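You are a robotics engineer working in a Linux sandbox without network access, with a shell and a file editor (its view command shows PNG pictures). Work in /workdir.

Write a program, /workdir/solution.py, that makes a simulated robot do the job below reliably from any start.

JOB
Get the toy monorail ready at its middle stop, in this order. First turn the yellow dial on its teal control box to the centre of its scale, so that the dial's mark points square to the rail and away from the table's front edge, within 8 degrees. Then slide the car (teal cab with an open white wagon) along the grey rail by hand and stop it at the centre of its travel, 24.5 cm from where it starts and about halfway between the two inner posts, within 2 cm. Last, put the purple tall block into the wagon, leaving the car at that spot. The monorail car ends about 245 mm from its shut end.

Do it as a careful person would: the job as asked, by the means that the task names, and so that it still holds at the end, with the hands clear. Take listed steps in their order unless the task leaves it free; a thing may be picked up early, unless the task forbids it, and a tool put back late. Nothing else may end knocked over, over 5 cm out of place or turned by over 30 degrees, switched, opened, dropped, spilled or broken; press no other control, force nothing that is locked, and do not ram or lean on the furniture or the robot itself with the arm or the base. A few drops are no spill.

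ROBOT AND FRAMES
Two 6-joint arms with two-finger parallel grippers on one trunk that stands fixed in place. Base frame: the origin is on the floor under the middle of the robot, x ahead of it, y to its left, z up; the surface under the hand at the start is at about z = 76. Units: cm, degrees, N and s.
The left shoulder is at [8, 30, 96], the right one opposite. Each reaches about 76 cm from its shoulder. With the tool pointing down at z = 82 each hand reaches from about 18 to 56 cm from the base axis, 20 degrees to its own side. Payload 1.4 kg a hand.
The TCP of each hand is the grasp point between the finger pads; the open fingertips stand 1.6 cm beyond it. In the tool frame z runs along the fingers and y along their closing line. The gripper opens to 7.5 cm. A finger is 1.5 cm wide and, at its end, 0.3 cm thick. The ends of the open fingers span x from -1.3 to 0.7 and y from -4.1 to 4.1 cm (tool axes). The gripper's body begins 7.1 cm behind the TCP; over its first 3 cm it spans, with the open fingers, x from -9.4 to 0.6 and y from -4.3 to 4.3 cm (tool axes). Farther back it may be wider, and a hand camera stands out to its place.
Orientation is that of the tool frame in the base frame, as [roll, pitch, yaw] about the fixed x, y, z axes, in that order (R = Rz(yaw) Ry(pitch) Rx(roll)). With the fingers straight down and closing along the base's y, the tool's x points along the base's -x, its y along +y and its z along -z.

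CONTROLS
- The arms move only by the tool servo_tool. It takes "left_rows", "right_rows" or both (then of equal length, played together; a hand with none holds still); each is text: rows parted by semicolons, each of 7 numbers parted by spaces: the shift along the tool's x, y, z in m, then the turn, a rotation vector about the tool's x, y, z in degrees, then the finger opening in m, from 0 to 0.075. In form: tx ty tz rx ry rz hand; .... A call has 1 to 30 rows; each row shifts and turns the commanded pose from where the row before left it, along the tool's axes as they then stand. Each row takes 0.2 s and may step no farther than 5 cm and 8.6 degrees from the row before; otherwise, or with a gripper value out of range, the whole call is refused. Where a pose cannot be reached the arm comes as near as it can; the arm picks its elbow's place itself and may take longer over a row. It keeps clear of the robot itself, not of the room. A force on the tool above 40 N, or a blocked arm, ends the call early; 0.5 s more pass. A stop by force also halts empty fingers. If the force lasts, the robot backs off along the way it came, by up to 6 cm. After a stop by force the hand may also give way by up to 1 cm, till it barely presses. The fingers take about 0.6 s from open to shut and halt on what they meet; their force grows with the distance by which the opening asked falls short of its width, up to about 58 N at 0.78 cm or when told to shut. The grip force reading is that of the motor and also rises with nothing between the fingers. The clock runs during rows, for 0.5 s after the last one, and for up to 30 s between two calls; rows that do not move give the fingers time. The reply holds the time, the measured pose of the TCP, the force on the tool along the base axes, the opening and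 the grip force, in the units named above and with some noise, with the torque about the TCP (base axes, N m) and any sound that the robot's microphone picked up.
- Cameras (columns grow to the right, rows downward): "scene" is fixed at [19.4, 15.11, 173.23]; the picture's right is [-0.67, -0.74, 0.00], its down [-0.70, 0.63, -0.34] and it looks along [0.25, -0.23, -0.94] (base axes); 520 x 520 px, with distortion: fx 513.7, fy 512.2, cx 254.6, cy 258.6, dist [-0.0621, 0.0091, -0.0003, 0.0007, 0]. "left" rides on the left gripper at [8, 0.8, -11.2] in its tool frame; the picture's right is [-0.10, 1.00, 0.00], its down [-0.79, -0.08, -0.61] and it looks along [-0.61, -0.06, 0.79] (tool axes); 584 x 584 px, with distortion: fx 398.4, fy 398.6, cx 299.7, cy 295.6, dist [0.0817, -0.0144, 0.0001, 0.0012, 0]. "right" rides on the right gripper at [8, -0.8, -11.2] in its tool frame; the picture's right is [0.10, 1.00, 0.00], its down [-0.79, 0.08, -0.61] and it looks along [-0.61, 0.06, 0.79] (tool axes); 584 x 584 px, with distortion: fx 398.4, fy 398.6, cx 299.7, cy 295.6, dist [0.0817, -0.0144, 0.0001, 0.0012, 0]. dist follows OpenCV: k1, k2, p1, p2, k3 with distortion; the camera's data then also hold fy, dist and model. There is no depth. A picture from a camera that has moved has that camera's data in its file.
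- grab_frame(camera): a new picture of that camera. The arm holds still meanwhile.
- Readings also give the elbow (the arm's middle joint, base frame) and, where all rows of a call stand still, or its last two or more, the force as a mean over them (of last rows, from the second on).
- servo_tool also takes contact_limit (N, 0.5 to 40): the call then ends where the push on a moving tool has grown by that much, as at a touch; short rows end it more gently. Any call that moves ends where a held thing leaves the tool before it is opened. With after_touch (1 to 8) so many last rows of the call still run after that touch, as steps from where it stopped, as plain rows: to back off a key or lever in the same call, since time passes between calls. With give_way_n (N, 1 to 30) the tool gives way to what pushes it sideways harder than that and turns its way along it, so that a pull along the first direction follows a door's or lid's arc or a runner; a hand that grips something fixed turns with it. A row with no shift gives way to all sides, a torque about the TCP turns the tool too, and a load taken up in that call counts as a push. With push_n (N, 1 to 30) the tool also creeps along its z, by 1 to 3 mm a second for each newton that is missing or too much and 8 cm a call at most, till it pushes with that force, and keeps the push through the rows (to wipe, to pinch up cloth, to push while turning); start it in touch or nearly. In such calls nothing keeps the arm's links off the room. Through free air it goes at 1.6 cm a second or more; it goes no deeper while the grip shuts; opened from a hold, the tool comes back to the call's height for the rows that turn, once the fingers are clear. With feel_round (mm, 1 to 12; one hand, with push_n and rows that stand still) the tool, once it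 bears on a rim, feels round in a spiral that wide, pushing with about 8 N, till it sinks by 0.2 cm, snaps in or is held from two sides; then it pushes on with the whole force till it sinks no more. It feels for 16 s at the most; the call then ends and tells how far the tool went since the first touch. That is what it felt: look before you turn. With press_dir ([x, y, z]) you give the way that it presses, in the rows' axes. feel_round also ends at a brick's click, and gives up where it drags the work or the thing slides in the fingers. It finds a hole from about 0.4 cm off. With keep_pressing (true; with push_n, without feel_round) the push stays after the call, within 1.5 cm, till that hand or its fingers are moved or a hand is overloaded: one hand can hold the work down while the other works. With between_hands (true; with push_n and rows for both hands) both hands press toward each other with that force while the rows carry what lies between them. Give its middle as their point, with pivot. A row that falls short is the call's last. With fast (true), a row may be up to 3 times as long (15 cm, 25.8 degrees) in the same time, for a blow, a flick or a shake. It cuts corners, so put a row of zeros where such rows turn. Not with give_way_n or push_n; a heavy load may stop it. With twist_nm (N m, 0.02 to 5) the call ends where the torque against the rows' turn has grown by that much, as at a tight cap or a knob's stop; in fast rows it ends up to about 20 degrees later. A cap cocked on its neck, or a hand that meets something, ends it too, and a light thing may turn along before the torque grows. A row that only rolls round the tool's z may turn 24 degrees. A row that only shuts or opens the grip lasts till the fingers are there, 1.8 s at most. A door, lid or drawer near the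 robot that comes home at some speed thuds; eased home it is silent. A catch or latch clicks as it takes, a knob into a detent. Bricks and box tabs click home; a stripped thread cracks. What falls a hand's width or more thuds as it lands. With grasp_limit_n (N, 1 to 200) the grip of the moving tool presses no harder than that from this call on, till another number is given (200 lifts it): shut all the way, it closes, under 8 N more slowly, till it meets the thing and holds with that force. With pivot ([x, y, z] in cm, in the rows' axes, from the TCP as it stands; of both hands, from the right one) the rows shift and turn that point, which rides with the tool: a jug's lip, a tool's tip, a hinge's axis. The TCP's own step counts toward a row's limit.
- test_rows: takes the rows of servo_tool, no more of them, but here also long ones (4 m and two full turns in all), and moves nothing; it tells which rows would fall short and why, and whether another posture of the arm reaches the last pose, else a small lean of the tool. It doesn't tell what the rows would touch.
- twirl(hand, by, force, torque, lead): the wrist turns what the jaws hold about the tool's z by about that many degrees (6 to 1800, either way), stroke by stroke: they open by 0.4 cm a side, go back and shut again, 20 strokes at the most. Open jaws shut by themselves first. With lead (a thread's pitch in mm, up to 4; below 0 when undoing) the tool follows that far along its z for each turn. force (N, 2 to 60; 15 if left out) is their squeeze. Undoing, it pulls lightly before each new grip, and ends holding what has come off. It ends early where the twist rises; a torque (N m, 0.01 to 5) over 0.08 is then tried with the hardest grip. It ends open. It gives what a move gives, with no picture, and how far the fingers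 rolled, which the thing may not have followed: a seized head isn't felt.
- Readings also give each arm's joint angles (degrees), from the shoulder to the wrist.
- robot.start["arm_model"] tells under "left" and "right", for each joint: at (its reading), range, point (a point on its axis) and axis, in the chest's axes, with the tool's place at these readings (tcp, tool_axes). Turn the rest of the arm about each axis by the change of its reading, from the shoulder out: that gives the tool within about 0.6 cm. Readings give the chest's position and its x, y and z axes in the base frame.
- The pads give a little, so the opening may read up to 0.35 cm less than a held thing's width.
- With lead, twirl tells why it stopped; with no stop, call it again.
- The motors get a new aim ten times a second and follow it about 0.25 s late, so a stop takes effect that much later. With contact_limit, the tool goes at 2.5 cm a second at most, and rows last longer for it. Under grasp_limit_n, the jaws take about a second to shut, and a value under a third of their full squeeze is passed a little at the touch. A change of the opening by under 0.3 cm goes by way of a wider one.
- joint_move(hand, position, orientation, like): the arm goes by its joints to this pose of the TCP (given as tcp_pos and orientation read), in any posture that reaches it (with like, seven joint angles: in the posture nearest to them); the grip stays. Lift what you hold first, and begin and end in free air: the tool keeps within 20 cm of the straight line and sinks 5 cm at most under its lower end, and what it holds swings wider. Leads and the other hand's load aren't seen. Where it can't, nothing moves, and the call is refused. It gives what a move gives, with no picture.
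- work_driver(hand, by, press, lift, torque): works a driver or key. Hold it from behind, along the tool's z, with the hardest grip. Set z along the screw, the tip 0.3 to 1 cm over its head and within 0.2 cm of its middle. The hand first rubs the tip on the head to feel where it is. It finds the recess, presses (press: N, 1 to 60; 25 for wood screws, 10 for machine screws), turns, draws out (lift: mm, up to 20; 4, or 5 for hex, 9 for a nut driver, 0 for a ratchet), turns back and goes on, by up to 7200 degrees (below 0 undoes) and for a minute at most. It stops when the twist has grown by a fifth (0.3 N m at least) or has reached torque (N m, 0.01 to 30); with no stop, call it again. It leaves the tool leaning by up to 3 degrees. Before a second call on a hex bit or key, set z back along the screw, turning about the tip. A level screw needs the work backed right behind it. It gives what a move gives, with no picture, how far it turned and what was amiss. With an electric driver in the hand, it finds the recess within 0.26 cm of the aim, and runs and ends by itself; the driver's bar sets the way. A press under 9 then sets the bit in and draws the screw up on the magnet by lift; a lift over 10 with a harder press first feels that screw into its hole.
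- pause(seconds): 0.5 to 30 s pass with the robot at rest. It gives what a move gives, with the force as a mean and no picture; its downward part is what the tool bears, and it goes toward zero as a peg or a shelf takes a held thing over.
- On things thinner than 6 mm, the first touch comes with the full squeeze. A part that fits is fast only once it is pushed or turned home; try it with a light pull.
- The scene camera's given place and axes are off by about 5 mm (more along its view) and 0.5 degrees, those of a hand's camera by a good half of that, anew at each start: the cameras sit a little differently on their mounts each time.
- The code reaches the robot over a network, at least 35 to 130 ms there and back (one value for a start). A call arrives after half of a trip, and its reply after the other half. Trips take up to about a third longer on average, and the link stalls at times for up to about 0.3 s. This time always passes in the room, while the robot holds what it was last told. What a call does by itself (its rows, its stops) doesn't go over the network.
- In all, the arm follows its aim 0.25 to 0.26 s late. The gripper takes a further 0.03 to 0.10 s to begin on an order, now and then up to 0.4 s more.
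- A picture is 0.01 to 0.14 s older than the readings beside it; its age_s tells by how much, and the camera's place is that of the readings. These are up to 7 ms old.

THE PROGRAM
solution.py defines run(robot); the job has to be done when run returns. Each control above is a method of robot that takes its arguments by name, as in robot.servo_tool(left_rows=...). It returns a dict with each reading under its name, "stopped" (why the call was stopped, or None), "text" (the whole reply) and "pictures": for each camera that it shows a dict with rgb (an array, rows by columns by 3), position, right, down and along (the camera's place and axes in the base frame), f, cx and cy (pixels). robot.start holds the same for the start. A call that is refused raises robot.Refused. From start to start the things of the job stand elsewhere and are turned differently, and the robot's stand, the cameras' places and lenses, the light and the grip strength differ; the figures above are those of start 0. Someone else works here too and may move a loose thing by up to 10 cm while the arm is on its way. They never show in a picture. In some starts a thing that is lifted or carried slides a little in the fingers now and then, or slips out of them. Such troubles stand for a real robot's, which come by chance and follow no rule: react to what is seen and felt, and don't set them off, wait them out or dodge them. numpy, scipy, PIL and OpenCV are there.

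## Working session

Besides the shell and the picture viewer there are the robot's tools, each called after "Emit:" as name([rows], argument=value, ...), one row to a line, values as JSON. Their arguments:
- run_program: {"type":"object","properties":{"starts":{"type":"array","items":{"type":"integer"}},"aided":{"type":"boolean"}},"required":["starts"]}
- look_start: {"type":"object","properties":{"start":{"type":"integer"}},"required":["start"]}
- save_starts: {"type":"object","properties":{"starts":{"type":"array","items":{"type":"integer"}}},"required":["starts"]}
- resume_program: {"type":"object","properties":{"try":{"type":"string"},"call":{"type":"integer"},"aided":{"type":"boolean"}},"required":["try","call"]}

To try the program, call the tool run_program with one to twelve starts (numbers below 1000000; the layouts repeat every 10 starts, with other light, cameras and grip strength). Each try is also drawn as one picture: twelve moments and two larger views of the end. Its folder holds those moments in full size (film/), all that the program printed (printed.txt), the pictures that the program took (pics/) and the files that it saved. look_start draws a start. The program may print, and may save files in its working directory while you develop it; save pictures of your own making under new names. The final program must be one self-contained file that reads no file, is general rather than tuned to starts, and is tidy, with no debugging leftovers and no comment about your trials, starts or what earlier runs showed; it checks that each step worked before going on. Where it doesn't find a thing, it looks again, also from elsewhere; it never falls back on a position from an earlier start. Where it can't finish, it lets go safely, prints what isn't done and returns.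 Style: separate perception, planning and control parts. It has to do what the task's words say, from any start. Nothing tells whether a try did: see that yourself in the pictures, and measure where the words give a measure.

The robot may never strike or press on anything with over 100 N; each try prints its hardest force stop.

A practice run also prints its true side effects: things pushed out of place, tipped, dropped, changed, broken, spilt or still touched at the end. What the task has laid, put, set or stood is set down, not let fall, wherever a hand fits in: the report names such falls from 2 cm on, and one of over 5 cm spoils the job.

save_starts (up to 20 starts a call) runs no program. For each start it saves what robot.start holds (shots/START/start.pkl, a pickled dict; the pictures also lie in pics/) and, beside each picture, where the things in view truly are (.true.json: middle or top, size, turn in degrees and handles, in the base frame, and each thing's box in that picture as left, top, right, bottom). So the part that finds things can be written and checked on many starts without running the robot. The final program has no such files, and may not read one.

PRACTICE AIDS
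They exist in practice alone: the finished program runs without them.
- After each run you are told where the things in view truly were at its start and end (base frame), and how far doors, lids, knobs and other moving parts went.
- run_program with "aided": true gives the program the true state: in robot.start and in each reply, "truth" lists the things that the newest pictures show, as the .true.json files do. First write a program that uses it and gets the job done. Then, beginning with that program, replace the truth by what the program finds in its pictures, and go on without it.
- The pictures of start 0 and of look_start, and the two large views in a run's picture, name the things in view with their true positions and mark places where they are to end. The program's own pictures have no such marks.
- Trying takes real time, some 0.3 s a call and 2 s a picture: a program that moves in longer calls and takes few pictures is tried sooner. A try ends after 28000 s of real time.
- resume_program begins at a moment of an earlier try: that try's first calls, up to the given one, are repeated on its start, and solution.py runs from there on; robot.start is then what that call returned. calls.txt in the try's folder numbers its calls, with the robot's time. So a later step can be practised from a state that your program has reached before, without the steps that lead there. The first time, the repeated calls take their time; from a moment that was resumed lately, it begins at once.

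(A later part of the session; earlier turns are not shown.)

```bash
cd /workdir && ls && ls dev dev/parts && wc -l dev/parts/* && grep -n "area, pixels" dev/parts/2_perception.py && cat dev/build.sh
```

```text
dev
pics
runs
shots
solution.py
start0
dev:
a.png
b.png
ba.py
base0.py
build.sh
clean.py
col.py
collect.py
ed.py
fing.py
h.png
inject.py
loads
m0.png
m1.png
m2.png
m3.png
mont.py
parts
parts_v2
pv.py
rec.py
replay.py
rp.sh
summ.py
t1.py
t10.py
t11.py
t12.py
t13.py
t14.py
t15.py
t16.py
t2.py
t3.py
t4.py
t5.py
t6.py
t7.py
t8.py
t9.py
util.py
views
vw.py
zoom.py

dev/parts:
1_head.py
2_perception.py
3_planning.py
4_control.py
5_job.py
  112 dev/parts/1_head.py
  455 dev/parts/2_perception.py
  255 dev/parts/3_planning.py
  163 dev/parts/4_control.py
  312 dev/parts/5_job.py
 1297 total
86:        """The patches of a colour, largest first, as (middle, area, pixels), if they are at this height."""
292:    for _, area, pixels in view.blobs("teal", CONTROL_BOX[1][2]):
317:    for _, area, pixels in view.blobs("teal", CAB[1][2]):
357:    for middle, area, pixels in view.blobs("purple", 1.5):
#!/bin/bash
cd /workdir; cat dev/parts/*.py > dev/clean.py; cat dev/clean.py "$@" > solution.py; python3 -c "import ast;ast.parse(open('solution.py').read())"
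```

```bash
cd /workdir && cat dev/parts/1_head.py dev/parts/2_perception.py
```

```text
"""Readies the toy monorail: centres the dial, slides the car to mid-travel and loads the purple block.

Lengths are in cm and angles in degrees; poses are 4 x 4 matrices. The rail frame has its origin on the
table under the dial, x along the rail away from the control box, y toward the table's front edge, z up.
"""
import itertools
from dataclasses import dataclass, replace
from functools import lru_cache

import cv2
import numpy as np
from scipy import ndimage, optimize
from scipy.spatial.transform import Rotation


# ---------------------------------------------------------------------------------------------------
# The job and the shapes of its things (boxes are pairs of opposite corners)
# ---------------------------------------------------------------------------------------------------

GOAL_TRAVEL, FULL_TRAVEL = 24.5, 49.0
# The errors aimed for, and the largest accepted: the job's own, less what the measure may be off.
TRAVEL_AIM, TRAVEL_LIMIT = 1.0, 1.4
DIAL_AIM, DIAL_LIMIT = 3.0, 6.0
TABLE_HEIGHT = 76.0

CONTROL_BOX = ((-5, -4.45, 0.6), (5, 4.45, 3.95))
DIAL_RADIUS, DIAL_TOP = 1.4, 6.1
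RAIL = ((8, -1, 4.8), (70, 1, 5.8))
BUFFER = ((8.1, -1.2, 5.8), (8.8, 1.2, 7.4))
POST_PLACES = (10, 28, 48, 68)
POSTS = [((x - 1, -1.2, 0), (x + 1, 1.2, 4.8)) for x in POST_PLACES]
FEET = [((x - 2, -4, 0), (x + 2, 4, 0.6)) for x in POST_PLACES]

CHASSIS = ((9.02, -2, 4.85), (19.98, 2, 7.05))
CAB = ((16, -2, 7.05), (19.98, 2, 10.15))
WAGON = ((9.2, -2.5, 7.1), (15.6, 2.5, 9.05))
WAGON_HOLD = ((9.5, -2.2, 7.4), (15.3, 2.2, 9.05))
WAGON_WALLS = [((9.2, -2.5, 7.1), (9.5, 2.5, 9.05)), ((15.3, -2.5, 7.1), (15.6, 2.5, 9.05)),
               ((9.2, -2.5, 7.1), (15.6, -2.2, 9.05)), ((9.2, 2.2, 7.1), (15.6, 2.5, 9.05))]

BLOCK_STANDING, BLOCK_LYING = (2.97, 1.97, 2.83), (2.9, 2.9, 1.97)

FULLY_OPEN = 7.5
FINGER_FRONT = 0.6
# Cuts through a finger in the tool frame: z, x of its back edge, thickness.
FINGER_CUTS = np.array([(1.6, -0.65, 0.26), (-1.1, -2.6, 0.72), (-4.0, -5.3, 1.93), (-7.0, -9.4, 3.1)])
GRIPPER_BODY = ((-9.4, -4.3, -10), (0.6, 4.3, -7.1))


# ---------------------------------------------------------------------------------------------------
# Geometry
# ---------------------------------------------------------------------------------------------------

UP = np.array([0.0, 0.0, 1.0])


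def make_pose(position=(0, 0, 0), rotation=np.eye(3)):
    pose = np.eye(4)
    pose[:3, :3], pose[:3, 3] = rotation, position
    return pose


def turn(rotation_vector):
    return Rotation.from_rotvec(rotation_vector, degrees=True).as_matrix()


def turn_vector(rotation):
    return Rotation.from_matrix(rotation).as_rotvec(degrees=True)


def to_world(pose, points):
    return np.asarray(points, float) @ pose[:3, :3].T + pose[:3, 3]


def to_local(pose, points):
    return (np.asarray(points, float) - pose[:3, 3]) @ pose[:3, :3]


def shifted(pose, shift):
    return make_pose(pose[:3, 3] + shift, pose[:3, :3])


def bearing(vector):
    return np.degrees(np.arctan2(vector[1], vector[0]))


def wrap(angle):
    return (angle + 180) % 360 - 180


def corners(box):
    return np.array(list(itertools.product(*zip(*box))), float)


def level_grid(xs, ys, z):
    return np.stack(np.meshgrid(xs, ys, [z]), -1)[:, :, 0]


def box_distance(points, boxes):
    """Distance of each point from the nearest of the boxes, negative inside."""
    boxes = np.asarray(boxes, float)
    gaps = np.maximum(boxes[:, 0] - points[:, None], points[:, None] - boxes[:, 1])
    return (np.linalg.norm(np.maximum(gaps, 0), axis=2) + np.minimum(gaps.max(2), 0)).min(1)


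def finger_edges(opening, side, depths):
    """Tool-frame points on a finger's outer front, inner front and inner back edge."""
    back, thickness = (np.interp(-depths, -FINGER_CUTS[:, 0], FINGER_CUTS[:, k]) for k in (1, 2))
    front, inner = np.full(len(depths), FINGER_FRONT), np.full(len(depths), side * opening / 2)
    return np.c_[front, inner + side * thickness, depths], np.c_[front, inner, depths], np.c_[back, inner, depths]


# ---------------------------------------------------------------------------------------------------
# Perception
# ---------------------------------------------------------------------------------------------------

# A face seen more aslant than this cosine mirrors its surroundings, so its colour tells nothing.
GRAZING = {"teal": 0.27}
# How far a fit may leave its guess: along, then about, the thing's own axes.
SLACK_FREE = (1.5, 1.5, 1.5, 2, 2, 2)
SLACK_RESTING = (2, 2, 0.4, 1, 1, 20)
SLACK_ON_TABLE = (2, 2, 0.02, 0.05, 0.05, 10)
SLACK_HELD = (0.1, 0.1, 0.5, 0.7, 1.5, 0.5)


def sample(image, pixels):
    """Bilinear samples of an image at (column, row) positions."""
    if image.ndim == 3:
        return np.stack([sample(image[..., k], pixels) for k in range(image.shape[2])], -1)
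    return ndimage.map_coordinates(image, [pixels[..., 1], pixels[..., 0]], float, order=1, mode="nearest")


def white_balanced(rgb):
    """The picture with the beige table made grey."""
    red, green, blue = np.moveaxis(rgb, 2, 0)
    beige = (0.58 * red < green) & (green < red) & (np.abs(blue - 0.58 * green) < 0.16 * green)
    table = beige & (70 < red) & (red < 245)
    return rgb / np.median(rgb[table] / green[table, None], 0) if table.any() else rgb


def colour_masks(balanced):
    red, green, blue = np.moveaxis(cv2.GaussianBlur(balanced, (0, 0), 0.8) + 4, 2, 0)
    purple = (blue * red > 1.15 * green ** 2) & (1.04 * green < red) & (red < 2.8 * green) & (green < 140)
    bluish = (blue > 1.25 * green) & (blue > 0.65 * red)
    vivid = ndimage.binary_opening(purple & bluish & (blue * red > 1.5 * green ** 2))
    patches, count = ndimage.label(ndimage.binary_fill_holes(ndimage.binary_opening(purple)))
    mostly_vivid = np.r_[0, ndimage.mean(vivid, patches, np.arange(1, count + 1))] > 0.2
    return {"teal": (green > 1.3 * red) & (red < 150) & (0.75 * green - 11 < blue) & (blue < 1.55 * green),
            "yellow": (red > 0.74 * green) & (green > 0.4 * red) & (blue < 0.82 * green),
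            "purple": mostly_vivid[patches]}


class View:
    """A picture with its camera's pose; `clear` marks the pixels that the gripper leaves free."""

    def __init__(self, picture, correction=np.eye(4)):
        self.rgb = np.asarray(picture["rgb"], np.float32)
        axes = np.column_stack([picture["right"], picture["down"], picture["along"]])
        self.pose = correction @ make_pose(picture["position"], Rotation.from_matrix(axes).as_matrix())
        self.focal = np.array([picture["f"], picture.get("fy", picture["f"])])
        self.middle = np.array([picture["cx"], picture["cy"]])
        self.distortion = picture.get("dist", np.zeros(5))
        self.clear = np.zeros(self.rgb.shape[:2], bool)
        self.clear[3:-3, 3:-3] = True
        self.balanced = white_balanced(self.rgb)
        self.masks = colour_masks(self.balanced)

    def _distort(self, flat):
        k1, k2, p1, p2, k3 = self.distortion
        x, y = flat[..., 0], flat[..., 1]
        r2 = x * x + y * y
        gain = 1 + r2 * (k1 + r2 * (k2 + r2 * k3))
        return np.stack([x * gain + 2 * p1 * x * y + p2 * (r2 + 2 * x * x),
                         y * gain + 2 * p2 * x * y + p1 * (r2 + 2 * y * y)], -1)

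    def project(self, points):
        local = to_local(self.pose, points)
        flat = np.clip(local[..., :2] / np.maximum(local[..., 2:], 0.5), -1.5, 1.5)
        return self._distort(flat) * self.focal + self.middle

    def frames(self, points):
        pixels = self.project(points)
        return np.all((pixels >= 0) & (pixels < self.clear.shape[::-1]), axis=-1)

    def rays(self, pixels):
        flat = seen = (np.asarray(pixels, float) - self.middle) / self.focal
        for _ in range(5):
            flat = flat + seen - self._distort(flat)
        rays = np.concatenate([flat, np.ones_like(flat[..., :1])], -1) @ self.pose[:3, :3].T
        return rays / np.linalg.norm(rays, axis=-1, keepdims=True)

    def on_level(self, pixels, height):
        """Where the pixels' rays are at this height above the table."""
        rays = self.rays(pixels)
        return self.pose[:3, 3] + rays * (TABLE_HEIGHT + height - self.pose[2, 3]) / np.minimum(rays[..., 2:], -1e-3)

    def blobs(self, colour, height):
        """The patches of a colour, largest first, as (middle, area, pixels), if they are at this height."""
        mask = cv2.morphologyEx((self.masks[colour] & self.clear).astype(np.uint8), cv2.MORPH_OPEN, np.ones((3, 3)))
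        count, labels, stats, middles = cv2.connectedComponentsWithStats(mask)
        found = []
        for k in range(1, count):
            if stats[k, cv2.CC_STAT_AREA] >= 15:
                middle = self.on_level(middles[k], height)
                area = stats[k, cv2.CC_STAT_AREA] * to_local(self.pose, middle)[2] ** 2 / self.focal.prod()
                found.append((middle, area, np.argwhere(labels == k)[:, ::-1]))
        return sorted(found, key=lambda blob: -blob[1])

    def top_face(self, colour, pixels, height):
        """The middle and the points of a patch's well-lit part, which from above is its top face."""
        glow = self.balanced[pixels[:, 1], pixels[:, 0]] @ {"teal": (-1, 1, 0), "purple": (0, -1, 1)}[colour]
        points = self.on_level(pixels[glow > 0.55 * np.percentile(glow, 80)], height)
        return points.mean(0), points

    def cover(self, points):
        """Marks the convex body with these corners as hiding what lies behind it."""
        hull = cv2.convexHull(np.round(self.project(points)).astype(np.int32))
        hidden = cv2.fillConvexPoly(np.zeros(self.clear.shape, np.uint8), hull, 1)
        self.clear &= cv2.dilate(hidden, np.ones((7, 7))) == 0


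class Shape:
    """Boxes in a thing's own frame: the painted ones show its colour, the plain ones only hide it."""

    def __init__(self, colour, painted, plain=()):
        self.colour, self.painted = colour, len(painted)
        self.boxes = np.array([*painted, *plain], float)
        self.size = np.ptp(self.boxes.reshape(-1, 3), axis=0)
        points, directions = [], []
        for (low, high), axis in itertools.product(self.boxes, np.eye(3)):
            for corner in np.unique(corners((low, high - axis * (high - low))), axis=0):
                for distance in np.arange(0.3, axis @ (high - low) - 0.25, 0.2):
                    points.append(corner + distance * axis)
                    directions.append(axis)
        self.edge_points, self.edge_directions = np.array(points), np.array(directions)

    def cast(self, view, pose, pixels):
        """For each pixel: whether it shows the colour (1, 0, or 0.5 for maybe), and the thing's distance."""
        rays = view.rays(pixels) @ pose[:3, :3] + 1e-12
        reach = (self.boxes - to_local(pose, view.pose[:3, 3])) / rays[..., None, None, :]
        enter, leave = reach.min(-2).max(-1), reach.max(-2).min(-1)
        distances = np.where((enter < leave) & (enter > 0), enter, np.inf)
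        box, distance = distances.argmin(-1), distances.min(-1)
        face = np.take_along_axis(reach.min(-2).argmax(-1), box[..., None], -1)
        facing = np.abs(np.take_along_axis(rays, face, -1)[..., 0])
        painted = np.isfinite(distance) & (box < self.painted)
        return painted * np.where(facing > GRAZING.get(self.colour, 0), 1, 0.5), distance

    def hides(self, view, pose, points):
        distance = self.cast(view, pose, view.project(points))[1]
        return distance < np.linalg.norm(points - view.pose[:3, 3], axis=-1) - 0.1

    def outline(self, view, pose):
        """The edge points that bound the colour in this view, with their outward normals in the picture."""
        points = to_world(pose, self.edge_points)
        pixels = view.project(points)
        tangents = view.project(to_world(pose, self.edge_points + 0.01 * self.edge_directions)) - pixels
        normals = tangents[:, ::-1] * (1, -1) / (np.linalg.norm(tangents, axis=1, keepdims=True) + 1e-9)
        outward = self.cast(view, pose, pixels - normals)[0] - self.cast(view, pose, pixels + normals)[0]
        keep = (np.abs(outward) == 1) & ~self.hides(view, pose, points) & (sample(view.clear, pixels) > 0.99)
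        return self.edge_points[keep], (normals * outward[:, None])[keep]

    def render(self, view, pose, border):
        """A grid of pixels round the thing, with what `cast` tells of each."""
        ends = view.project(to_world(pose, corners((self.boxes.min((0, 1)), self.boxes.max((0, 1))))))
        last = np.array(view.clear.shape[::-1]) - 1
        low = np.clip(ends.min(0) - border, 0, last).astype(int)
        high = np.clip(ends.max(0) + border, 0, last).astype(int)
        step = 1 + (high - low).max() // 130
        grid = np.stack(np.meshgrid(*(np.arange(a, b + 1, step) for a, b in zip(low, high))), -1)
        return (grid, *self.cast(view, pose, grid))


BOX_SHAPE = Shape("teal", [CONTROL_BOX])
CAR_SHAPE = Shape("teal", [CHASSIS, CAB], [WAGON])
BOX_AND_CAR_SHAPE = Shape("teal", [CONTROL_BOX, CHASSIS, CAB], [WAGON])


def block_shape(size):
    return Shape("purple", [np.outer((-0.5, 0.5), size)])


@dataclass
class Sighting:
    """A shape, where it was seen, and how well it covers the colour there (0 to 1)."""
    shape: Shape
    pose: np.ndarray
    match: float = 0.0


@dataclass
class Site:
    """The rail frame, the table edge's distance, the car's travel, and rail-frame points on loose things."""
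    rail: np.ndarray
    table_edge: float
    travel: float = 0.0
    clutter: np.ndarray = None

    @property
    def table(self):
        """The table top with its drawers, and a margin before its edge."""
        return (-100, -20, -12), (100, self.table_edge + 1.7, 0)

    @property
    def car(self):
        return self.rail @ make_pose((self.travel, 0, 0))

    @property
    def car_parts(self):
        return np.array([CHASSIS, CAB, *WAGON_WALLS]) + (self.travel, 0, 0)

    @property
    def wagon_floor(self):
        return to_world(self.car, (np.mean(WAGON_HOLD, 0)[0], 0, WAGON_HOLD[0][2]))

    @property
    def facing(self):
        """The bearing square to the rail and away from the table's front edge."""
        return bearing(-self.rail[:3, 1])

    def holds(self, block):
        """Whether the block stands or lies in the wagon."""
        along, aside, height = (block.pose[:3, 3] - self.wagon_floor) @ self.rail[:3, :3]
        return abs(along) < 2.3 and abs(aside) < 1.7 and abs(height - block.shape.size[2] / 2) < 1.1


def edge_offsets(view, colour, pixels, normals, reach):
    """How far along each normal the colour ends, to a fraction of a pixel, and whether it clearly does."""
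    steps = np.arange(-reach - 3, reach + 4)
    profile = sample(view.masks[colour], pixels[:, None] + steps[:, None] * normals[:, None])
    drop = ndimage.correlate1d(profile, np.array([1, 1, 1, 0, -1, -1, -1]) / 3, axis=1)[:, 3:-3]
    best = (drop - 0.3 * np.abs(steps[3:-3]) / reach).argmax(1)
    ends = pixels + steps[3 + best, None] * normals
    fine = np.arange(-3.5, 2.6, 0.5)
    colours = sample(view.rgb, ends[:, None] + fine[:, None] * normals[:, None])
    slope = np.sum((colours[:, 2:] - colours[:, :-2]) ** 2, axis=2) + 1e-6
    weight = np.maximum(slope - 0.4 * slope.max(1, keepdims=True), 0)
    found = (drop[np.arange(len(best)), best] > 0.55) & (sample(view.clear, ends + 2 * normals) > 0.99)
    return steps[3 + best] + weight @ fine[1:-1] / weight.sum(1), found


def overlap(view, shape, pose, screen=None):
    """Shared part of the area that the shape should fill and the area that its colour does fill."""
    grid, expected, distance = shape.render(view, pose, 6)
    seen, usable = (mask[grid[..., 1], grid[..., 0]] for mask in (view.masks[shape.colour], view.clear))
    if screen:
        expected *= screen.shape.cast(view, screen.pose, grid)[1] > distance - 0.1
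    return np.sum((expected > 0) & seen & usable) / max(np.sum(((expected == 1) | seen) & usable), 30)


def fit(view, shape, guess, slack, reaches=(14, 10, 7, 5, 4, 4), screen=None):
    """Moves the shape from its guessed pose till its outline lies on the edges of its colour."""
    def moved(change):
        return guess @ make_pose(centre + change[:3], turn(change[3:])) @ make_pose(-centre)

    centre, change = shape.boxes.mean((0, 1)), np.zeros(6)
    stiffness = np.diag(1 / np.array(slack, float))
    for reach in reaches:
        points, normals = shape.outline(view, moved(change))
        if screen:
            shown = ~screen.shape.hides(view, screen.pose, to_world(moved(change), points))
            points, normals = points[shown], normals[shown]
        pixels = view.project(to_world(moved(change), points))
        offsets, found = edge_offsets(view, shape.colour, pixels, normals, reach)
        if found.sum() < 10:
            return Sighting(shape, guess)
        slopes = np.stack([np.sum((view.project(to_world(moved(change + nudge), points)) - pixels) * normals, 1) / 0.01
                           for nudge in 0.01 * np.eye(6)], 1)
        step = np.zeros(6)
        for spread in np.linspace(reach, reach / 5, 6):
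            weight = 0.5 * found / np.hypot(1, (offsets - slopes @ step) / spread)
            step = np.linalg.lstsq(np.vstack([slopes * weight[:, None], stiffness]),
                                   np.r_[offsets * weight, -stiffness @ change], rcond=None)[0]
        change += step
    return Sighting(shape, moved(change), overlap(view, shape, moved(change), screen))


def find_near(view, shape, guess, slack=SLACK_FREE, screen=None):
    """Finds a thing within a few cm of its guessed pose in a hand camera's view, if most of it is in view."""
    grid, expected, _ = shape.render(view, guess, 15)
    if expected.sum() < 50:
        return Sighting(shape, guess)
    evidence = np.where(view.clear, view.masks[shape.colour] - 0.3, 0).astype(np.float32)
    template = np.zeros_like(evidence)
    template[grid[..., 1], grid[..., 0]] = expected - 0.4
    scores = cv2.matchTemplate(np.pad(evidence, 90), template, cv2.TM_CCORR)
    centre = to_world(guess, shape.boxes.mean((0, 1)))
    ray = view.rays(view.project(centre) + cv2.minMaxLoc(scores)[3] - 90)
    seen = view.pose[:3, 3] + ray * np.linalg.norm(centre - view.pose[:3, 3])
    thing = fit(view, shape, shifted(guess, seen - centre), slack, (18, 14, 10, 7, 5, 4, 4), screen)
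    return thing if view.frames(to_world(thing.pose, shape.edge_points)).mean() > 0.55 else Sighting(shape, guess)


def measure_car(view, guess):
    """The car's pose in a hand camera's view; None without its lower edge, which the fit needs."""
    if not view.frames(to_world(guess, (np.mean(WAGON, 0)[0], CHASSIS[1][1], CHASSIS[0][2] - 0.1))):
        return None
    car = find_near(view, CAR_SHAPE, guess)
    return car.pose if car.match > 0.6 else None


def find_monorail(view):
    """The rail frame, from the teal box that bears a yellow dial and the car at its shut end; or None."""
    for _, area, pixels in view.blobs("teal", CONTROL_BOX[1][2]):
        face = cv2.fillConvexPoly(np.zeros(view.clear.shape, np.uint8), cv2.convexHull(pixels.astype(np.int32)), 1)
        knob = ndimage.binary_erosion(face, iterations=5) & view.masks["yellow"] & (view.rgb[..., 0] > 100)
        if not 45 < area < 200 or knob.sum() < 25:
            continue
        dial = view.on_level(np.argwhere(knob).mean(0)[::-1], DIAL_TOP - 0.2)
        guesses = [make_pose((*dial[:2], TABLE_HEIGHT), turn(yaw * UP)) for yaw in range(0, 360, 3)]
        guess = max(guesses, key=lambda pose: overlap(view, CAR_SHAPE, pose))
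        for slack, reaches in ((SLACK_ON_TABLE, (8, 6, 4, 4)), (SLACK_FREE, (18, 14, 10, 7, 5, 4))):
            rail = fit(view, BOX_AND_CAR_SHAPE, guess, slack, reaches).pose
            if overlap(view, BOX_SHAPE, rail) > 0.65 and overlap(view, CAR_SHAPE, rail) > 0.4:
                return make_pose((*rail[:2, 3], TABLE_HEIGHT), turn(bearing(rail[:3, 0]) * UP))
    return None


def find_table_edge(view, rail):
    """How far before the rail the pale table top ends in the scene view."""
    places = np.arange(8, 40, 0.2)
    spots = level_grid(np.arange(50), places, 0)
    paleness = np.median(sample(view.rgb[..., 2], view.project(to_world(rail, spots))), axis=1)
    return min(places[paleness < 0.6 * paleness[0]], default=places[-1])


def find_cab(view, rail):
    """The middle of the cab's roof in the scene view; None if it isn't in plain sight."""
    for _, area, pixels in view.blobs("teal", CAB[1][2]):
        middle, roof = view.top_face("teal", pixels, CAB[1][2])
        travel, aside, _ = to_local(rail, middle) - np.mean(CAB, 0)
        extent = np.sqrt(12) * to_local(rail, roof).std(0)[:2]
        if abs(aside) < 3 and -3 < travel < FULL_TRAVEL + 3 and np.allclose(extent, np.ptp(CAB, axis=0)[:2], atol=0.6):
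            return middle
    return None


def read_dial(view, box):
    """The angle, counter-clockwise from above, from the scale's centre to the dial's mark; or None."""
    ticks = np.arange(-2.4, 2.4, 0.03)
    grid = level_grid(ticks, ticks, DIAL_TOP)
    red, green, blue = np.moveaxis(sample(view.balanced, view.project(to_world(box, grid))), 2, 0)
    yellow = largest_region((red > 1.3 * blue + 5) & (red > 0.74 * green))
    if yellow.sum() < 3000:
        return None
    hull = cv2.convexHull(np.argwhere(yellow)[:, ::-1].astype(np.int32))
    knob = cv2.fillConvexPoly(np.zeros(yellow.shape, np.uint8), hull, 1) > 0
    face = ndimage.binary_erosion(knob, iterations=5)
    paleness = (blue - np.median(blue[face])) * face
    mark = largest_region(paleness > 0.45 * paleness.max())
    if paleness.max() < 10 or not 60 < mark.sum() < 600:
        return None
    spreads, axes = np.linalg.eigh(np.cov(grid[mark].T, aweights=paleness[mark] - 0.4 * paleness.max()))
    return wrap(2 * (bearing(axes[:, 2]) + 90)) / 2 if spreads[2] > 4 * spreads[1] else None


def largest_region(mask):
    labels, count = ndimage.label(mask)
    return labels == 1 + np.bincount(labels.ravel())[1:].argmax() if count else mask


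def monorail_screen(site):
    """The parts of the monorail that may hide the block."""
    return Sighting(Shape(None, [], [RAIL, *POSTS, *site.car_parts]), site.rail)


def purple_patch(view, site):
    """The block's pixels and the height of what it rests on, the table or the wagon's floor; or None."""
    for middle, area, pixels in view.blobs("purple", 1.5):
        if not 2 < area < 45:
            continue
        sight_line = [view.on_level(pixels.mean(0), WAGON[1][2] + above) for above in np.arange(0.35, 1.4, 0.2)]
        if box_distance(to_local(site.car, sight_line) - 1.5 * UP, [WAGON]).min() < 0:
            return pixels, WAGON_HOLD[0][2]
        if box_distance(to_local(site.rail, [middle]), [site.table])[0] < 2.5:
            return pixels, 0.0
    return None


def spot_block(view, site):
    """The block's rough pose in the scene view; or None."""
    patch = purple_patch(view, site)
    if patch is None:
        return None
    middle, top = view.top_face("purple", patch[0], patch[1] + BLOCK_STANDING[2])
    side = cv2.minAreaRect(top[:, :2].astype(np.float32))[2]
    rotation = max((turn((side + extra) * UP) for extra in (0, 90)), key=lambda r: np.std(top @ r[:, 0]))
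    return Sighting(block_shape(BLOCK_STANDING), make_pose(middle - BLOCK_STANDING[2] / 2 * UP, rotation))


def measure_block(view, site):
    """The block, standing or lying, that best explains the purple in a hand camera's view; or None."""
    patch = purple_patch(view, site)
    if patch is None:
        return None
    screen, sightings = monorail_screen(site), []
    for size in (BLOCK_STANDING, BLOCK_LYING):
        shape, centre = block_shape(size), view.on_level(patch[0].mean(0), patch[1] + size[2] / 2)
        guesses = [make_pose(centre, turn(yaw * UP)) for yaw in range(0, 90 if size[0] == size[1] else 180, 15)]
        guesses.sort(key=lambda guess: -overlap(view, shape, guess, screen))
        sightings += [fit(view, shape, guess, SLACK_RESTING, screen=screen) for guess in guesses[:4]]
    best = max(sightings, key=lambda block: block.match + 0.01 * block.shape.size[2])
    return best if best.match > 0.6 else None


def follow_block(view, block, site):
    """The block measured anew from close by; None if it is no longer about where and as it was."""
    seen = find_near(view, block.shape, block.pose, SLACK_RESTING, monorail_screen(site))
    change = np.linalg.inv(block.pose) @ seen.pose
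    unmoved = np.linalg.norm(change[:3, 3]) < 2.5 and abs(bearing(change[:3, 0])) < 18
    return seen if unmoved and seen.match > 0.72 else None


def find_clutter(view, site, with_block):
    """Rail-frame points on the loose things that lie before the rail, with or without the purple block."""
    spots = level_grid(np.arange(-20, 72, 0.25), np.arange(6.5, site.table_edge - 1, 0.25), 0.7)
    pixels = view.project(to_world(site.rail, spots))
    colours = np.log(sample(view.rgb, pixels) + 20)
    loose = np.abs(colours - ndimage.median_filter(colours, (1, 61, 1))).max(2) > 0.27
    if not with_block:
        loose &= ~ndimage.binary_dilation(sample(view.masks["purple"], pixels) > 0, np.ones((3, 3)), iterations=4)
    return spots[ndimage.binary_opening(loose & (sample(view.clear, pixels) > 0.99), np.ones((2, 2)))][::5]


def measure_load(view, tool, held):
    """The held block as it lies in the tool frame after any slide between the fingers; or None."""
    rated = []
    for ahead in (-1.6, -0.8, 0, 0.8, 1.6):
        guesses = [tool @ held.pose @ make_pose((ahead, 0, up)) for up in np.arange(-1.6, 1.3, 0.2)]
        block = fit(view, held.shape, max(guesses, key=lambda pose: overlap(view, held.shape, pose)), SLACK_HELD)
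        rated.append((block.match - 0.04 * abs(ahead), block))
    block = max(rated, key=lambda pair: pair[0])[1]
    return replace(block, pose=np.linalg.inv(tool) @ block.pose) if block.match > 0.8 else None


def find_mount_error(views):
    """How far the hand's camera sits from its given place, from the open fingers' outline.

    The views are posed in the tool frame, and so is the result.
    """
    camera = views[0]
    points, normals = [], []
    for side in (-1, 1):
        outer, inner, back = finger_edges(FULLY_OPEN, side, np.linspace(1.6, -3.5, 25))
        chain = np.vstack([outer[:0:-1], np.linspace(outer[0], inner[0], 6), back[1:18]])
        tangents = np.gradient(camera.project(chain), axis=0)
        points.append(chain)
        normals.append(side * tangents[:, ::-1] * (-1, 1) / np.linalg.norm(tangents, axis=1, keepdims=True))
    points, normals = np.vstack(points), np.vstack(normals)
    images = [view.rgb.sum(2) for view in views]

    def contrast(errors, gap):
        pixels = camera.project(points - (errors @ camera.pose[:3, :3].T)[..., None, :])
        total = 0
        for image in images:
            inside, outside, backdrop = (sample(image, pixels + k * normals) for k in (-gap, gap, 4))
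            total += np.clip((outside - inside) / (np.maximum(backdrop, outside) + 60), -0.1, 1).mean(-1)
        return total

    across = np.arange(-1.2, 1.21, 0.08)
    grid = np.array(list(itertools.product(across, across, np.arange(-1.5, 1.51, 0.3))))
    rough = grid[contrast(grid, 2.5).argmax()]
    best = optimize.minimize(lambda error: -contrast(error, 1.0), rough, method="Nelder-Mead",
                             options={"initial_simplex": rough + np.vstack([np.zeros(3), np.diag([0.04, 0.04, 0.15])])})
    return camera.pose[:3, :3] @ best.x if -best.fun > 0.08 else np.zeros(3)
```

```bash
cd /workdir && cat dev/parts/3_planning.py dev/parts/4_control.py
```

```text
# ---------------------------------------------------------------------------------------------------
# Planning
# ---------------------------------------------------------------------------------------------------

POINTING_DOWN = np.diag([-1.0, 1.0, -1.0])
PINCH_POINT = np.array([0, 0, 0.7])
FINGERTIP = np.array([FINGER_FRONT, 0, FINGER_CUTS[0, 0]])
# Balls (x, y, z, radius in the tool frame) round the hand's camera and the corners of its body.
HAND_BALLS = np.array([(9.4, 0, -13, 2.4), (8, 0, -11.2, 2.0),
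                       *itertools.product((0.6, -9.4), (-5, 0, 5), [-7.1], [1])])
# Room left at the lower and upper end of each joint's range; the elbow's keeps it from straightening.
JOINT_RESERVE = np.array([(5, 5), (5, 5), (46, 5), (4, 4), (8, 8), (6, 6)])
LEAST_RESERVE = 0.6
CRUISE_HEIGHT = TABLE_HEIGHT + 15
DIAL_OPENING = 2 * DIAL_RADIUS + 2.2
PICK_PLAY, RELEASE_PLAY = 2.2, 0.7


@dataclass(frozen=True)
class Caution:
    """The share of the joints' reserve that a plan keeps, and how tall it takes loose things to be."""
    reserve: float
    clutter_height: float


# Plans are tried with each of these in turn.
CAUTIONS = (Caution(1.0, 3.0), Caution(0.86, 1.6), Caution(0.72, 0.0))


class Kinematics:
    """One arm's joints, in the frame of its readings."""

    def __init__(self, model, chest):
        self.moving = np.linalg.norm(model["axis"], axis=1) > 0.5
        self.rest, self.limits, points, axes = (np.array(model[key], float)[self.moving]
                                                for key in ("at", "range", "point", "axis"))
        self.points, self.axes = to_world(chest, points), axes @ chest[:3, :3].T
        self.rest_pose = chest @ make_pose(model["tcp"], Rotation.from_matrix(model["tool_axes"]).inv().as_matrix())

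    def forward(self, joints):
        """The tool's pose, and how it shifts and turns for a degree of each joint."""
        link, points, axes = np.eye(4), [], []
        for point, axis, rotation in zip(self.points, self.axes, turn(self.axes * np.c_[joints - self.rest])):
            points.append(to_world(link, point))
            axes.append(link[:3, :3] @ axis)
            link = link @ make_pose(point - rotation @ point, rotation)
        tool = link @ self.rest_pose
        return tool, np.hstack([np.radians(np.cross(axes, tool[:3, 3] - points)), axes]).T

    def solve(self, pose, reserve):
        """Joint angles for this pose of the tool, or None if it is out of reach."""
        low, high = (self.limits + reserve * JOINT_RESERVE * (1, -1)).T
        weight = np.array([1, 1, 1, 0.3, 0.3, 0.3])
        joints = self.rest.copy()
        joints[0] = np.sign(self.axes[0, 2]) * self.outward(pose[:3, 3])
        for _ in range(12):
            tool, jacobian = self.forward(joints)
            error = weight * np.r_[pose[:3, 3] - tool[:3, 3], turn_vector(pose[:3, :3] @ tool[:3, :3].T)]
            if np.linalg.norm(error) < 0.02:
                return joints
            step = np.linalg.lstsq(jacobian * weight[:, None], error, rcond=None)[0]
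            joints = np.clip(joints + step * min(1, 25 / np.abs(step).max()), low, high)
        return None

    def outward(self, point):
        return bearing(point - self.points[0])


def clearance(site, tool, opening, caution):
    """The gap between the hand and the table, the monorail or the loose things."""
    fingers = np.vstack([edge for side in (-1, 1) for edge in finger_edges(opening, side, np.linspace(1.6, -7, 23))])
    balls = np.vstack([np.c_[fingers, np.zeros(len(fingers))], HAND_BALLS])
    solids = [site.table, CONTROL_BOX, RAIL, BUFFER, *POSTS, *FEET, *site.car_parts]
    solids += [((x - 0.4, y - 0.4, 0), (x + 0.4, y + 0.4, caution.clutter_height)) for x, y, _ in site.clutter]
    return np.min(box_distance(to_local(site.rail, to_world(tool, balls[:, :3])), solids) - balls[:, 3])


def attitude(heading, tilt):
    """The tool with its closing line level and its fingers leaning from straight down toward a heading."""
    return turn(heading * UP) @ turn((0, -tilt, 0)) @ POINTING_DOWN


def attitudes(site, skews, tilts, best_tilt):
    """The tool's rotations for these leans and turns away from facing the rail, the handiest first."""
    pairs = sorted(itertools.product(skews, tilts), key=lambda pair: abs(pair[0]) / 3 + abs(pair[1] - best_tilt))
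    return np.array([attitude(site.facing + skew, tilt) for skew, tilt in pairs])


def tool_at(point, rotation, tool_point=PINCH_POINT):
    return make_pose(point - rotation @ tool_point, rotation)


def swung(pose, centre, angle):
    """The pose turned about the upright through a point."""
    return make_pose(centre, turn(angle * UP)) @ make_pose(-centre) @ pose


def workable(arm, site, tool, opening, headroom, caution):
    """Whether the hand reaches this pose, and is free at it, coming down from so much higher."""
    poses = [shifted(tool, height * UP) for height in np.linspace(0, headroom, 3)]
    return (all(arm.reaches(pose, caution.reserve) for pose in poses[::-2])
            and all(clearance(site, pose, opening, caution) > 0.15 for pose in poses))


def plan_overview(arm, spread, tilt, reach=30):
    """A pose high over the table, so far from the shoulder and turned outward by this angle."""
    shoulder = arm.kinematics.points[0]
    heading = spread * np.sign(shoulder[1])
    return make_pose(shoulder + turn(heading * UP) @ (reach, 0, 4), attitude(heading, tilt))


def plan_park(arm):
    """A pose out of the scene camera's view and the other arm's way."""
    return plan_overview(arm, spread=60, tilt=0, reach=20)


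def handiest_first(arms, site, point):
    """The arms, beginning with the one whose shoulder stands best before this point of the monorail."""
    return sorted(arms, key=lambda arm: np.linalg.norm(point + 20 * site.rail[:3, 1] - arm.kinematics.points[0]))


def plan_dial_grip(arms, site):
    """The arm and the pose in the middle of its turn of the dial; or None."""
    knob = to_world(site.rail, (DIAL_TOP - 0.3) * UP)
    rotations = attitudes(site, range(-90, 91, 15), range(5, 61, 5), 15)
    for caution, rotation, arm in itertools.product(CAUTIONS, rotations, handiest_first(arms, site, knob)):
        grip = tool_at(knob, rotation)
        if all(workable(arm, site, swung(grip, knob, angle), DIAL_OPENING, 7, caution) for angle in (-32, 0, 32)):
            return arm, grip
    return None


def plan_push(arm, site, travel, way, gap):
    """The pose of the shut fingers at a gap from the wagon's rear wall, with the car at this travel; or None.

    To push forward (way 1) they stand behind the wall, above the buffer while it is near; to push back, inside.
    """
    if way > 0:
        along, height = WAGON[0][0] - gap, np.interp(travel, (2, 4), (8.2, 7.7))
    else:
        along, height = WAGON_HOLD[0][0] + gap, 8.3
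    moved_on = replace(site, travel=travel + 0.8 * way)
    for caution, rotation in itertools.product(CAUTIONS, attitudes(site, range(-60, 61, 10), range(10, 77, 3), 25)):
        tip = to_world(site.rail, (travel + along, -way * np.linalg.norm(rotation[:2, 2]), height))
        tool = tool_at(tip, rotation, FINGERTIP)
        if workable(arm, moved_on, tool, 0, 4, caution):
            return tool
    return None


def plan_stops(travel):
    """The places on the way to the goal at which the car is measured anew."""
    way = GOAL_TRAVEL - travel
    lengths = [abs(way)] if abs(way) < 8 else [2, *np.linspace(4, abs(way) - 2, 2 + int(abs(way) // 10)), abs(way)]
    return travel + np.sign(way) * np.array(lengths)


def seat_rotations(site):
    return attitudes(site, range(-60, 61, 5), range(10, 81, 5), 30)


def seat_costs(site, rotations, held):
    """For each rotation of the tool: the lower, the more upright the held block and the more room in the wagon."""
    tools = site.rail[:3, :3].T @ rotations
    blocks = np.abs(tools @ held.pose[:3, :3])
    room = np.min(np.ptp(WAGON_HOLD, axis=0)[:2] - blocks[:, :2] @ (held.shape.size * (1, 1, 0.6)), axis=1) / 2
    cosines = blocks[:, 2].max(1), np.abs(tools[:, 0, 1]), -tools[:, 2, 2]
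    lean, skew, tilt = np.degrees(np.arccos(np.clip(cosines, 0, 1)))
    return 0.02 * lean + 0.002 * skew + 0.003 * np.abs(tilt - 30) - np.minimum(room, 0.9)


def seat_pose(site, rotation, held):
    """The tool pose of this rotation that stands the held block on the middle of the wagon's floor."""
    ends = to_world(make_pose(rotation=rotation) @ held.pose, corners(held.shape.boxes[0]))
    ends = ends[np.argsort(ends[:, 2])]
    foot = 0.75 * ends[:4].mean(0) + 0.25 * ends[4:].mean(0)
    return make_pose(site.wagon_floor - (*foot[:2], ends[0, 2]), rotation)


def plan_seat(arm, site, held):
    """The tool's rotation for setting the held block down in the wagon; or None."""
    rotations = seat_rotations(site)
    costs = seat_costs(site, rotations, held)
    for caution, k in sorted(itertools.product(CAUTIONS, range(len(costs))), key=lambda c: costs[c[1]] - c[0].reserve):
        seat = shifted(seat_pose(site, rotations[k], held), 0.8 * UP)
        if workable(arm, site, seat, held.shape.size[1] + RELEASE_PLAY, 2.5, caution):
            return rotations[k]
    return None


def plan_approach(site, seat):
    """A pose before the wagon's near wall, and one from which the hand's camera has the whole car in view."""
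    tilt = np.degrees(np.arccos(-seat[2, 2]))
    return [shifted(seat, 4 * UP + back * site.rail[:3, 1]) for back in (8, np.interp(tilt, (25, 70), (0, 8)))]


def plan_lift(site, tool, goal, opening):
    """The lowest pose above the tool from which the straight way to the goal is free."""
    for height in range(3, 14):
        raised = shifted(tool, height * UP)
        path = [raised, *straight_path(raised, goal, 2)[:-1]]
        if raised[2, 3] > goal[2, 3] or min(clearance(site, pose, opening, CAUTIONS[0]) for pose in path) > 2.5:
            break
    return raised


def grip_on(block, quarter, tilt):
    """A pose that pinches the block's upper part, and the block as it then lies in the tool frame."""
    size = block.shape.size[[1, 0, 2]] if quarter % 2 else block.shape.size
    faced = block.pose @ make_pose(rotation=turn(90 * quarter * UP))
    pinch = to_world(faced, (max(size[2] - 0.9, 1.5) - size[2] / 2) * UP)
    tool = tool_at(pinch, attitude(bearing(faced[:3, 0]), tilt))
    return tool, Sighting(block_shape(size), np.linalg.inv(tool) @ faced)


def plan_pick(arm, site, block):
    """The quarter and tilt of the grip (see `grip_on`) that suits the later setting down best; or None."""
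    rotations = seat_rotations(site)

    @lru_cache(maxsize=None)
    def seats(k, caution):
        return arm.reaches(tool_at(site.wagon_floor + 5 * UP, rotations[k]), caution.reserve)

    for caution in CAUTIONS:
        rated = []
        for choice in itertools.product(range(4), range(0, 71, 5)):
            tool, held = grip_on(block, *choice)
            if workable(arm, site, tool, held.shape.size[1] + PICK_PLAY, 5, caution):
                costs = seat_costs(site, rotations, held)
                twist = abs(wrap(bearing(-tool[:3, 0]) - arm.kinematics.outward(tool[:3, 3])))
                cost = next((costs[k] for k in costs.argsort() if seats(k, caution)), np.inf)
                rated.append((cost + 0.003 * twist, choice))
        if rated and min(rated)[0] < (0.3 if caution is CAUTIONS[0] else 2):
            return min(rated)[1]
    return None


def plan_lookout(arm, point):
    """A pose from which the hand's camera looks down on this point as steeply as it can; or None."""
    for tilt, distance in itertools.product(range(0, 61, 10), (12, 15, 19)):
        tool = tool_at(point, attitude(arm.kinematics.outward(point), tilt), (-distance / 5, 0, distance))
        if tool[2, 3] > CRUISE_HEIGHT - 2 and arm.reaches(tool, CAUTIONS[1].reserve):
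            return tool
    return None


def straight_path(start, end, step):
    """Poses at even steps along the straight line, without the first."""
    rotation = turn_vector(end[:3, :3] @ start[:3, :3].T)
    shift = end[:3, 3] - start[:3, 3]
    count = int(np.ceil(max(1, np.linalg.norm(shift) / step, np.linalg.norm(rotation) / min(7.5, 4 * step))))
    return [make_pose(start[:3, 3] + part * shift, turn(part * rotation) @ start[:3, :3])
            for part in np.arange(1, count + 1) / count]


# ---------------------------------------------------------------------------------------------------
# Control
# ---------------------------------------------------------------------------------------------------

TOUCH_LIMIT = 30
DIAL_SQUEEZE, BLOCK_SQUEEZE = 25, 35


class Setback(Exception):
    """An attempt went wrong in a way that another attempt may mend."""


class Arm:
    """Moves one hand. Its poses are true ones: the readings, corrected by what its camera last saw."""

    def __init__(self, robot, side):
        self.robot, self.side, self.reply = robot, side, robot.start
        chest = make_pose(robot.start["chest position"], np.transpose(robot.start["chest axes"]))
        self.kinematics = Kinematics(robot.start["arm_model"][side], chest)
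        self.offset, self.lean, self.mount_error = np.zeros(3), np.eye(3), None
        self.opening = FULLY_OPEN
        self.carrying = False
        self.first_view = View(robot.start["pictures"][side], np.linalg.inv(self.reading))

    @property
    def reading(self):
        rotation = Rotation.from_euler("xyz", self.reply[f"{self.side}_orientation"], degrees=True)
        return make_pose(self.reply[f"{self.side}_tcp_pos"], rotation.as_matrix())

    @property
    def pose(self):
        return make_pose(self.reading[:3, 3] + self.offset, self.lean @ self.reading[:3, :3])

    @property
    def width(self):
        return self.reply[f"{self.side}_width"]

    def as_read(self, pose):
        return make_pose(pose[:3, 3] - self.offset, self.lean.T @ pose[:3, :3])

    def reaches(self, pose, reserve):
        return self.kinematics.solve(self.as_read(pose), reserve) is not None

    def miss(self, pose):
        """How far the hand is from a pose; height counts half."""
        return np.linalg.norm((self.pose - pose)[:3, 3] * (1, 1, 0.5))

    def look(self):
        """A view from the hand's camera; the first one, taken with open fingers, also finds how the camera sits."""
        self.come_to_rest()
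        picture = self.robot.grab_frame(camera=self.side)["pictures"][self.side]
        to_tool = np.linalg.inv(self.reading)
        if self.mount_error is None:
            self.mount_error = find_mount_error([View(picture, to_tool), self.first_view])
        view = View(picture, self.pose @ make_pose(self.mount_error) @ to_tool)
        if not self.carrying:
            for side in (-1, 1):
                view.cover(to_world(self.pose, np.vstack(finger_edges(self.width, side, FINGER_CUTS[:, 0]))))
        view.cover(to_world(self.pose, corners(GRIPPER_BODY)))
        return view

    def relocate(self, seen, true):
        """Corrects the hand's pose so that a thing seen at one pose comes to lie at its true one."""
        pose = true @ np.linalg.inv(seen) @ self.pose
        offset, lean = pose[:3, 3] - self.reading[:3, 3], pose[:3, :3] @ self.reading[:3, :3].T
        if np.linalg.norm(offset) > 6 or np.linalg.norm(turn_vector(lean)) > 14:
            raise Setback("the hand's camera disagrees with the arm's readings")
        self.offset, self.lean = offset, lean

    def _take_in(self, reply):
        """Keeps a reply's readings, and reports a stop or a lost block."""
        self.reply, least_width = reply, min(BLOCK_STANDING) - 0.6
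        if self.carrying and (reply["stopped"] or self.width < least_width):
            self.reply = self.robot.pause(seconds=1)
            self.carrying = self.width > least_width
            if not self.carrying:
                raise Setback("the block slipped out of the fingers")
        if reply["stopped"]:
            raise Setback(reply["stopped"])

    def _play(self, path, **options):
        """Sends poses, given as read, as rows of steps."""
        rows = []
        for start, end in zip([self.reading, *path], path):
            step = np.linalg.inv(start) @ end
            numbers = *step[:3, 3] / 100, *turn_vector(step[:3, :3]), self.opening / 100
            rows.append(" ".join(f"{number:.5f}" for number in numbers))
        for first in range(0, len(rows), 30):
            self._take_in(self.robot.servo_tool(**{f"{self.side}_rows": "; ".join(rows[first:first + 30])}, **options))

    def come_to_rest(self):
        for _ in range(6):
            before = self.pose
            self._take_in(self.robot.pause(seconds=0.5))
            if self.miss(before) < 0.15:
                break

    def move(self, *poses, gently=False):
        """Goes through the poses on straight lines; gently, it goes slowly and stops if it meets something."""
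        if not self.reaches(poses[-1], LEAST_RESERVE):
            raise Setback("the pose is out of reach")
        path = [self.reading]
        for pose in poses:
            path += straight_path(path[-1], self.as_read(pose), 1.0 if gently else 1.5)
        self._play(path[1:], **({"contact_limit": TOUCH_LIMIT} if gently else {}))

    def settle(self, pose, within, tries=2, gently=False):
        """Goes to the pose and takes up what the soft joints leave undone."""
        for _ in range(tries):
            if self.miss(pose) > within:
                self.move(pose, gently=gently)
                if self.miss(pose) > max(within, 0.4):
                    self.come_to_rest()

    def lower(self, pose):
        """Comes down on a pose in stages, so that the joints' lag is put right before the last stretch."""
        for height in (1.7, 0.7):
            if self.pose[2, 3] - pose[2, 3] > height + 0.4:
                self.settle(shifted(pose, height * UP), 0.25, gently=True)
        self.settle(pose, 0.15, gently=True)

    def _overhead(self, pose):
        """The highest pose within easy reach straight above this one, up to the cruising height."""
        raised = (shifted(pose, lift * UP) for lift in np.arange(CRUISE_HEIGHT - pose[2, 3], 0, -1))
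        return next((high for high in raised if self.reaches(high, CAUTIONS[-1].reserve)), pose)

    def travel(self, pose):
        """Goes up, across by the joints, and down to a pose in free air."""
        goal = self.kinematics.solve(self.as_read(self._overhead(pose)), LEAST_RESERVE)
        if goal is None:
            raise Setback("the pose is out of reach")
        self.settle(self._overhead(self.pose), 0.8)
        joints = np.array(self.reply[f"{self.side}_joint angles"])[self.kinematics.moving]
        path = [self.reading]
        for part in np.linspace(0, 1, 2 + int(np.abs(goal - joints).max() / 5))[1:]:
            path += straight_path(path[-1], self.kinematics.forward(joints + part * (goal - joints))[0], 4.5)
        self._play(path[1:])
        self.settle(pose, 0.8)

    def park(self):
        if self.miss(plan_park(self)) > 3:
            self.travel(plan_park(self))

    def set_fingers(self, opening, squeeze=None):
        if opening != self.opening:
            self.opening = opening
            self._play([self.reading] * 3, **({"grasp_limit_n": squeeze} if squeeze else {}))

    def pinch(self, width, squeeze):
        """Shuts the fingers on a thing of this width; if they meet none, they open again."""
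        opening = self.opening
        self.set_fingers(0, squeeze)
        if abs(self.width - width) > 0.5:
            self.set_fingers(opening)
            raise Setback("the fingers missed their hold")

    def release(self):
        """Opens the fingers a little and draws them up and off what they held."""
        self.carrying = False
        self.set_fingers(min(self.width + RELEASE_PLAY, FULLY_OPEN))
        self.settle(shifted(self.pose, 3.3 * UP), 0.4, gently=True)
```

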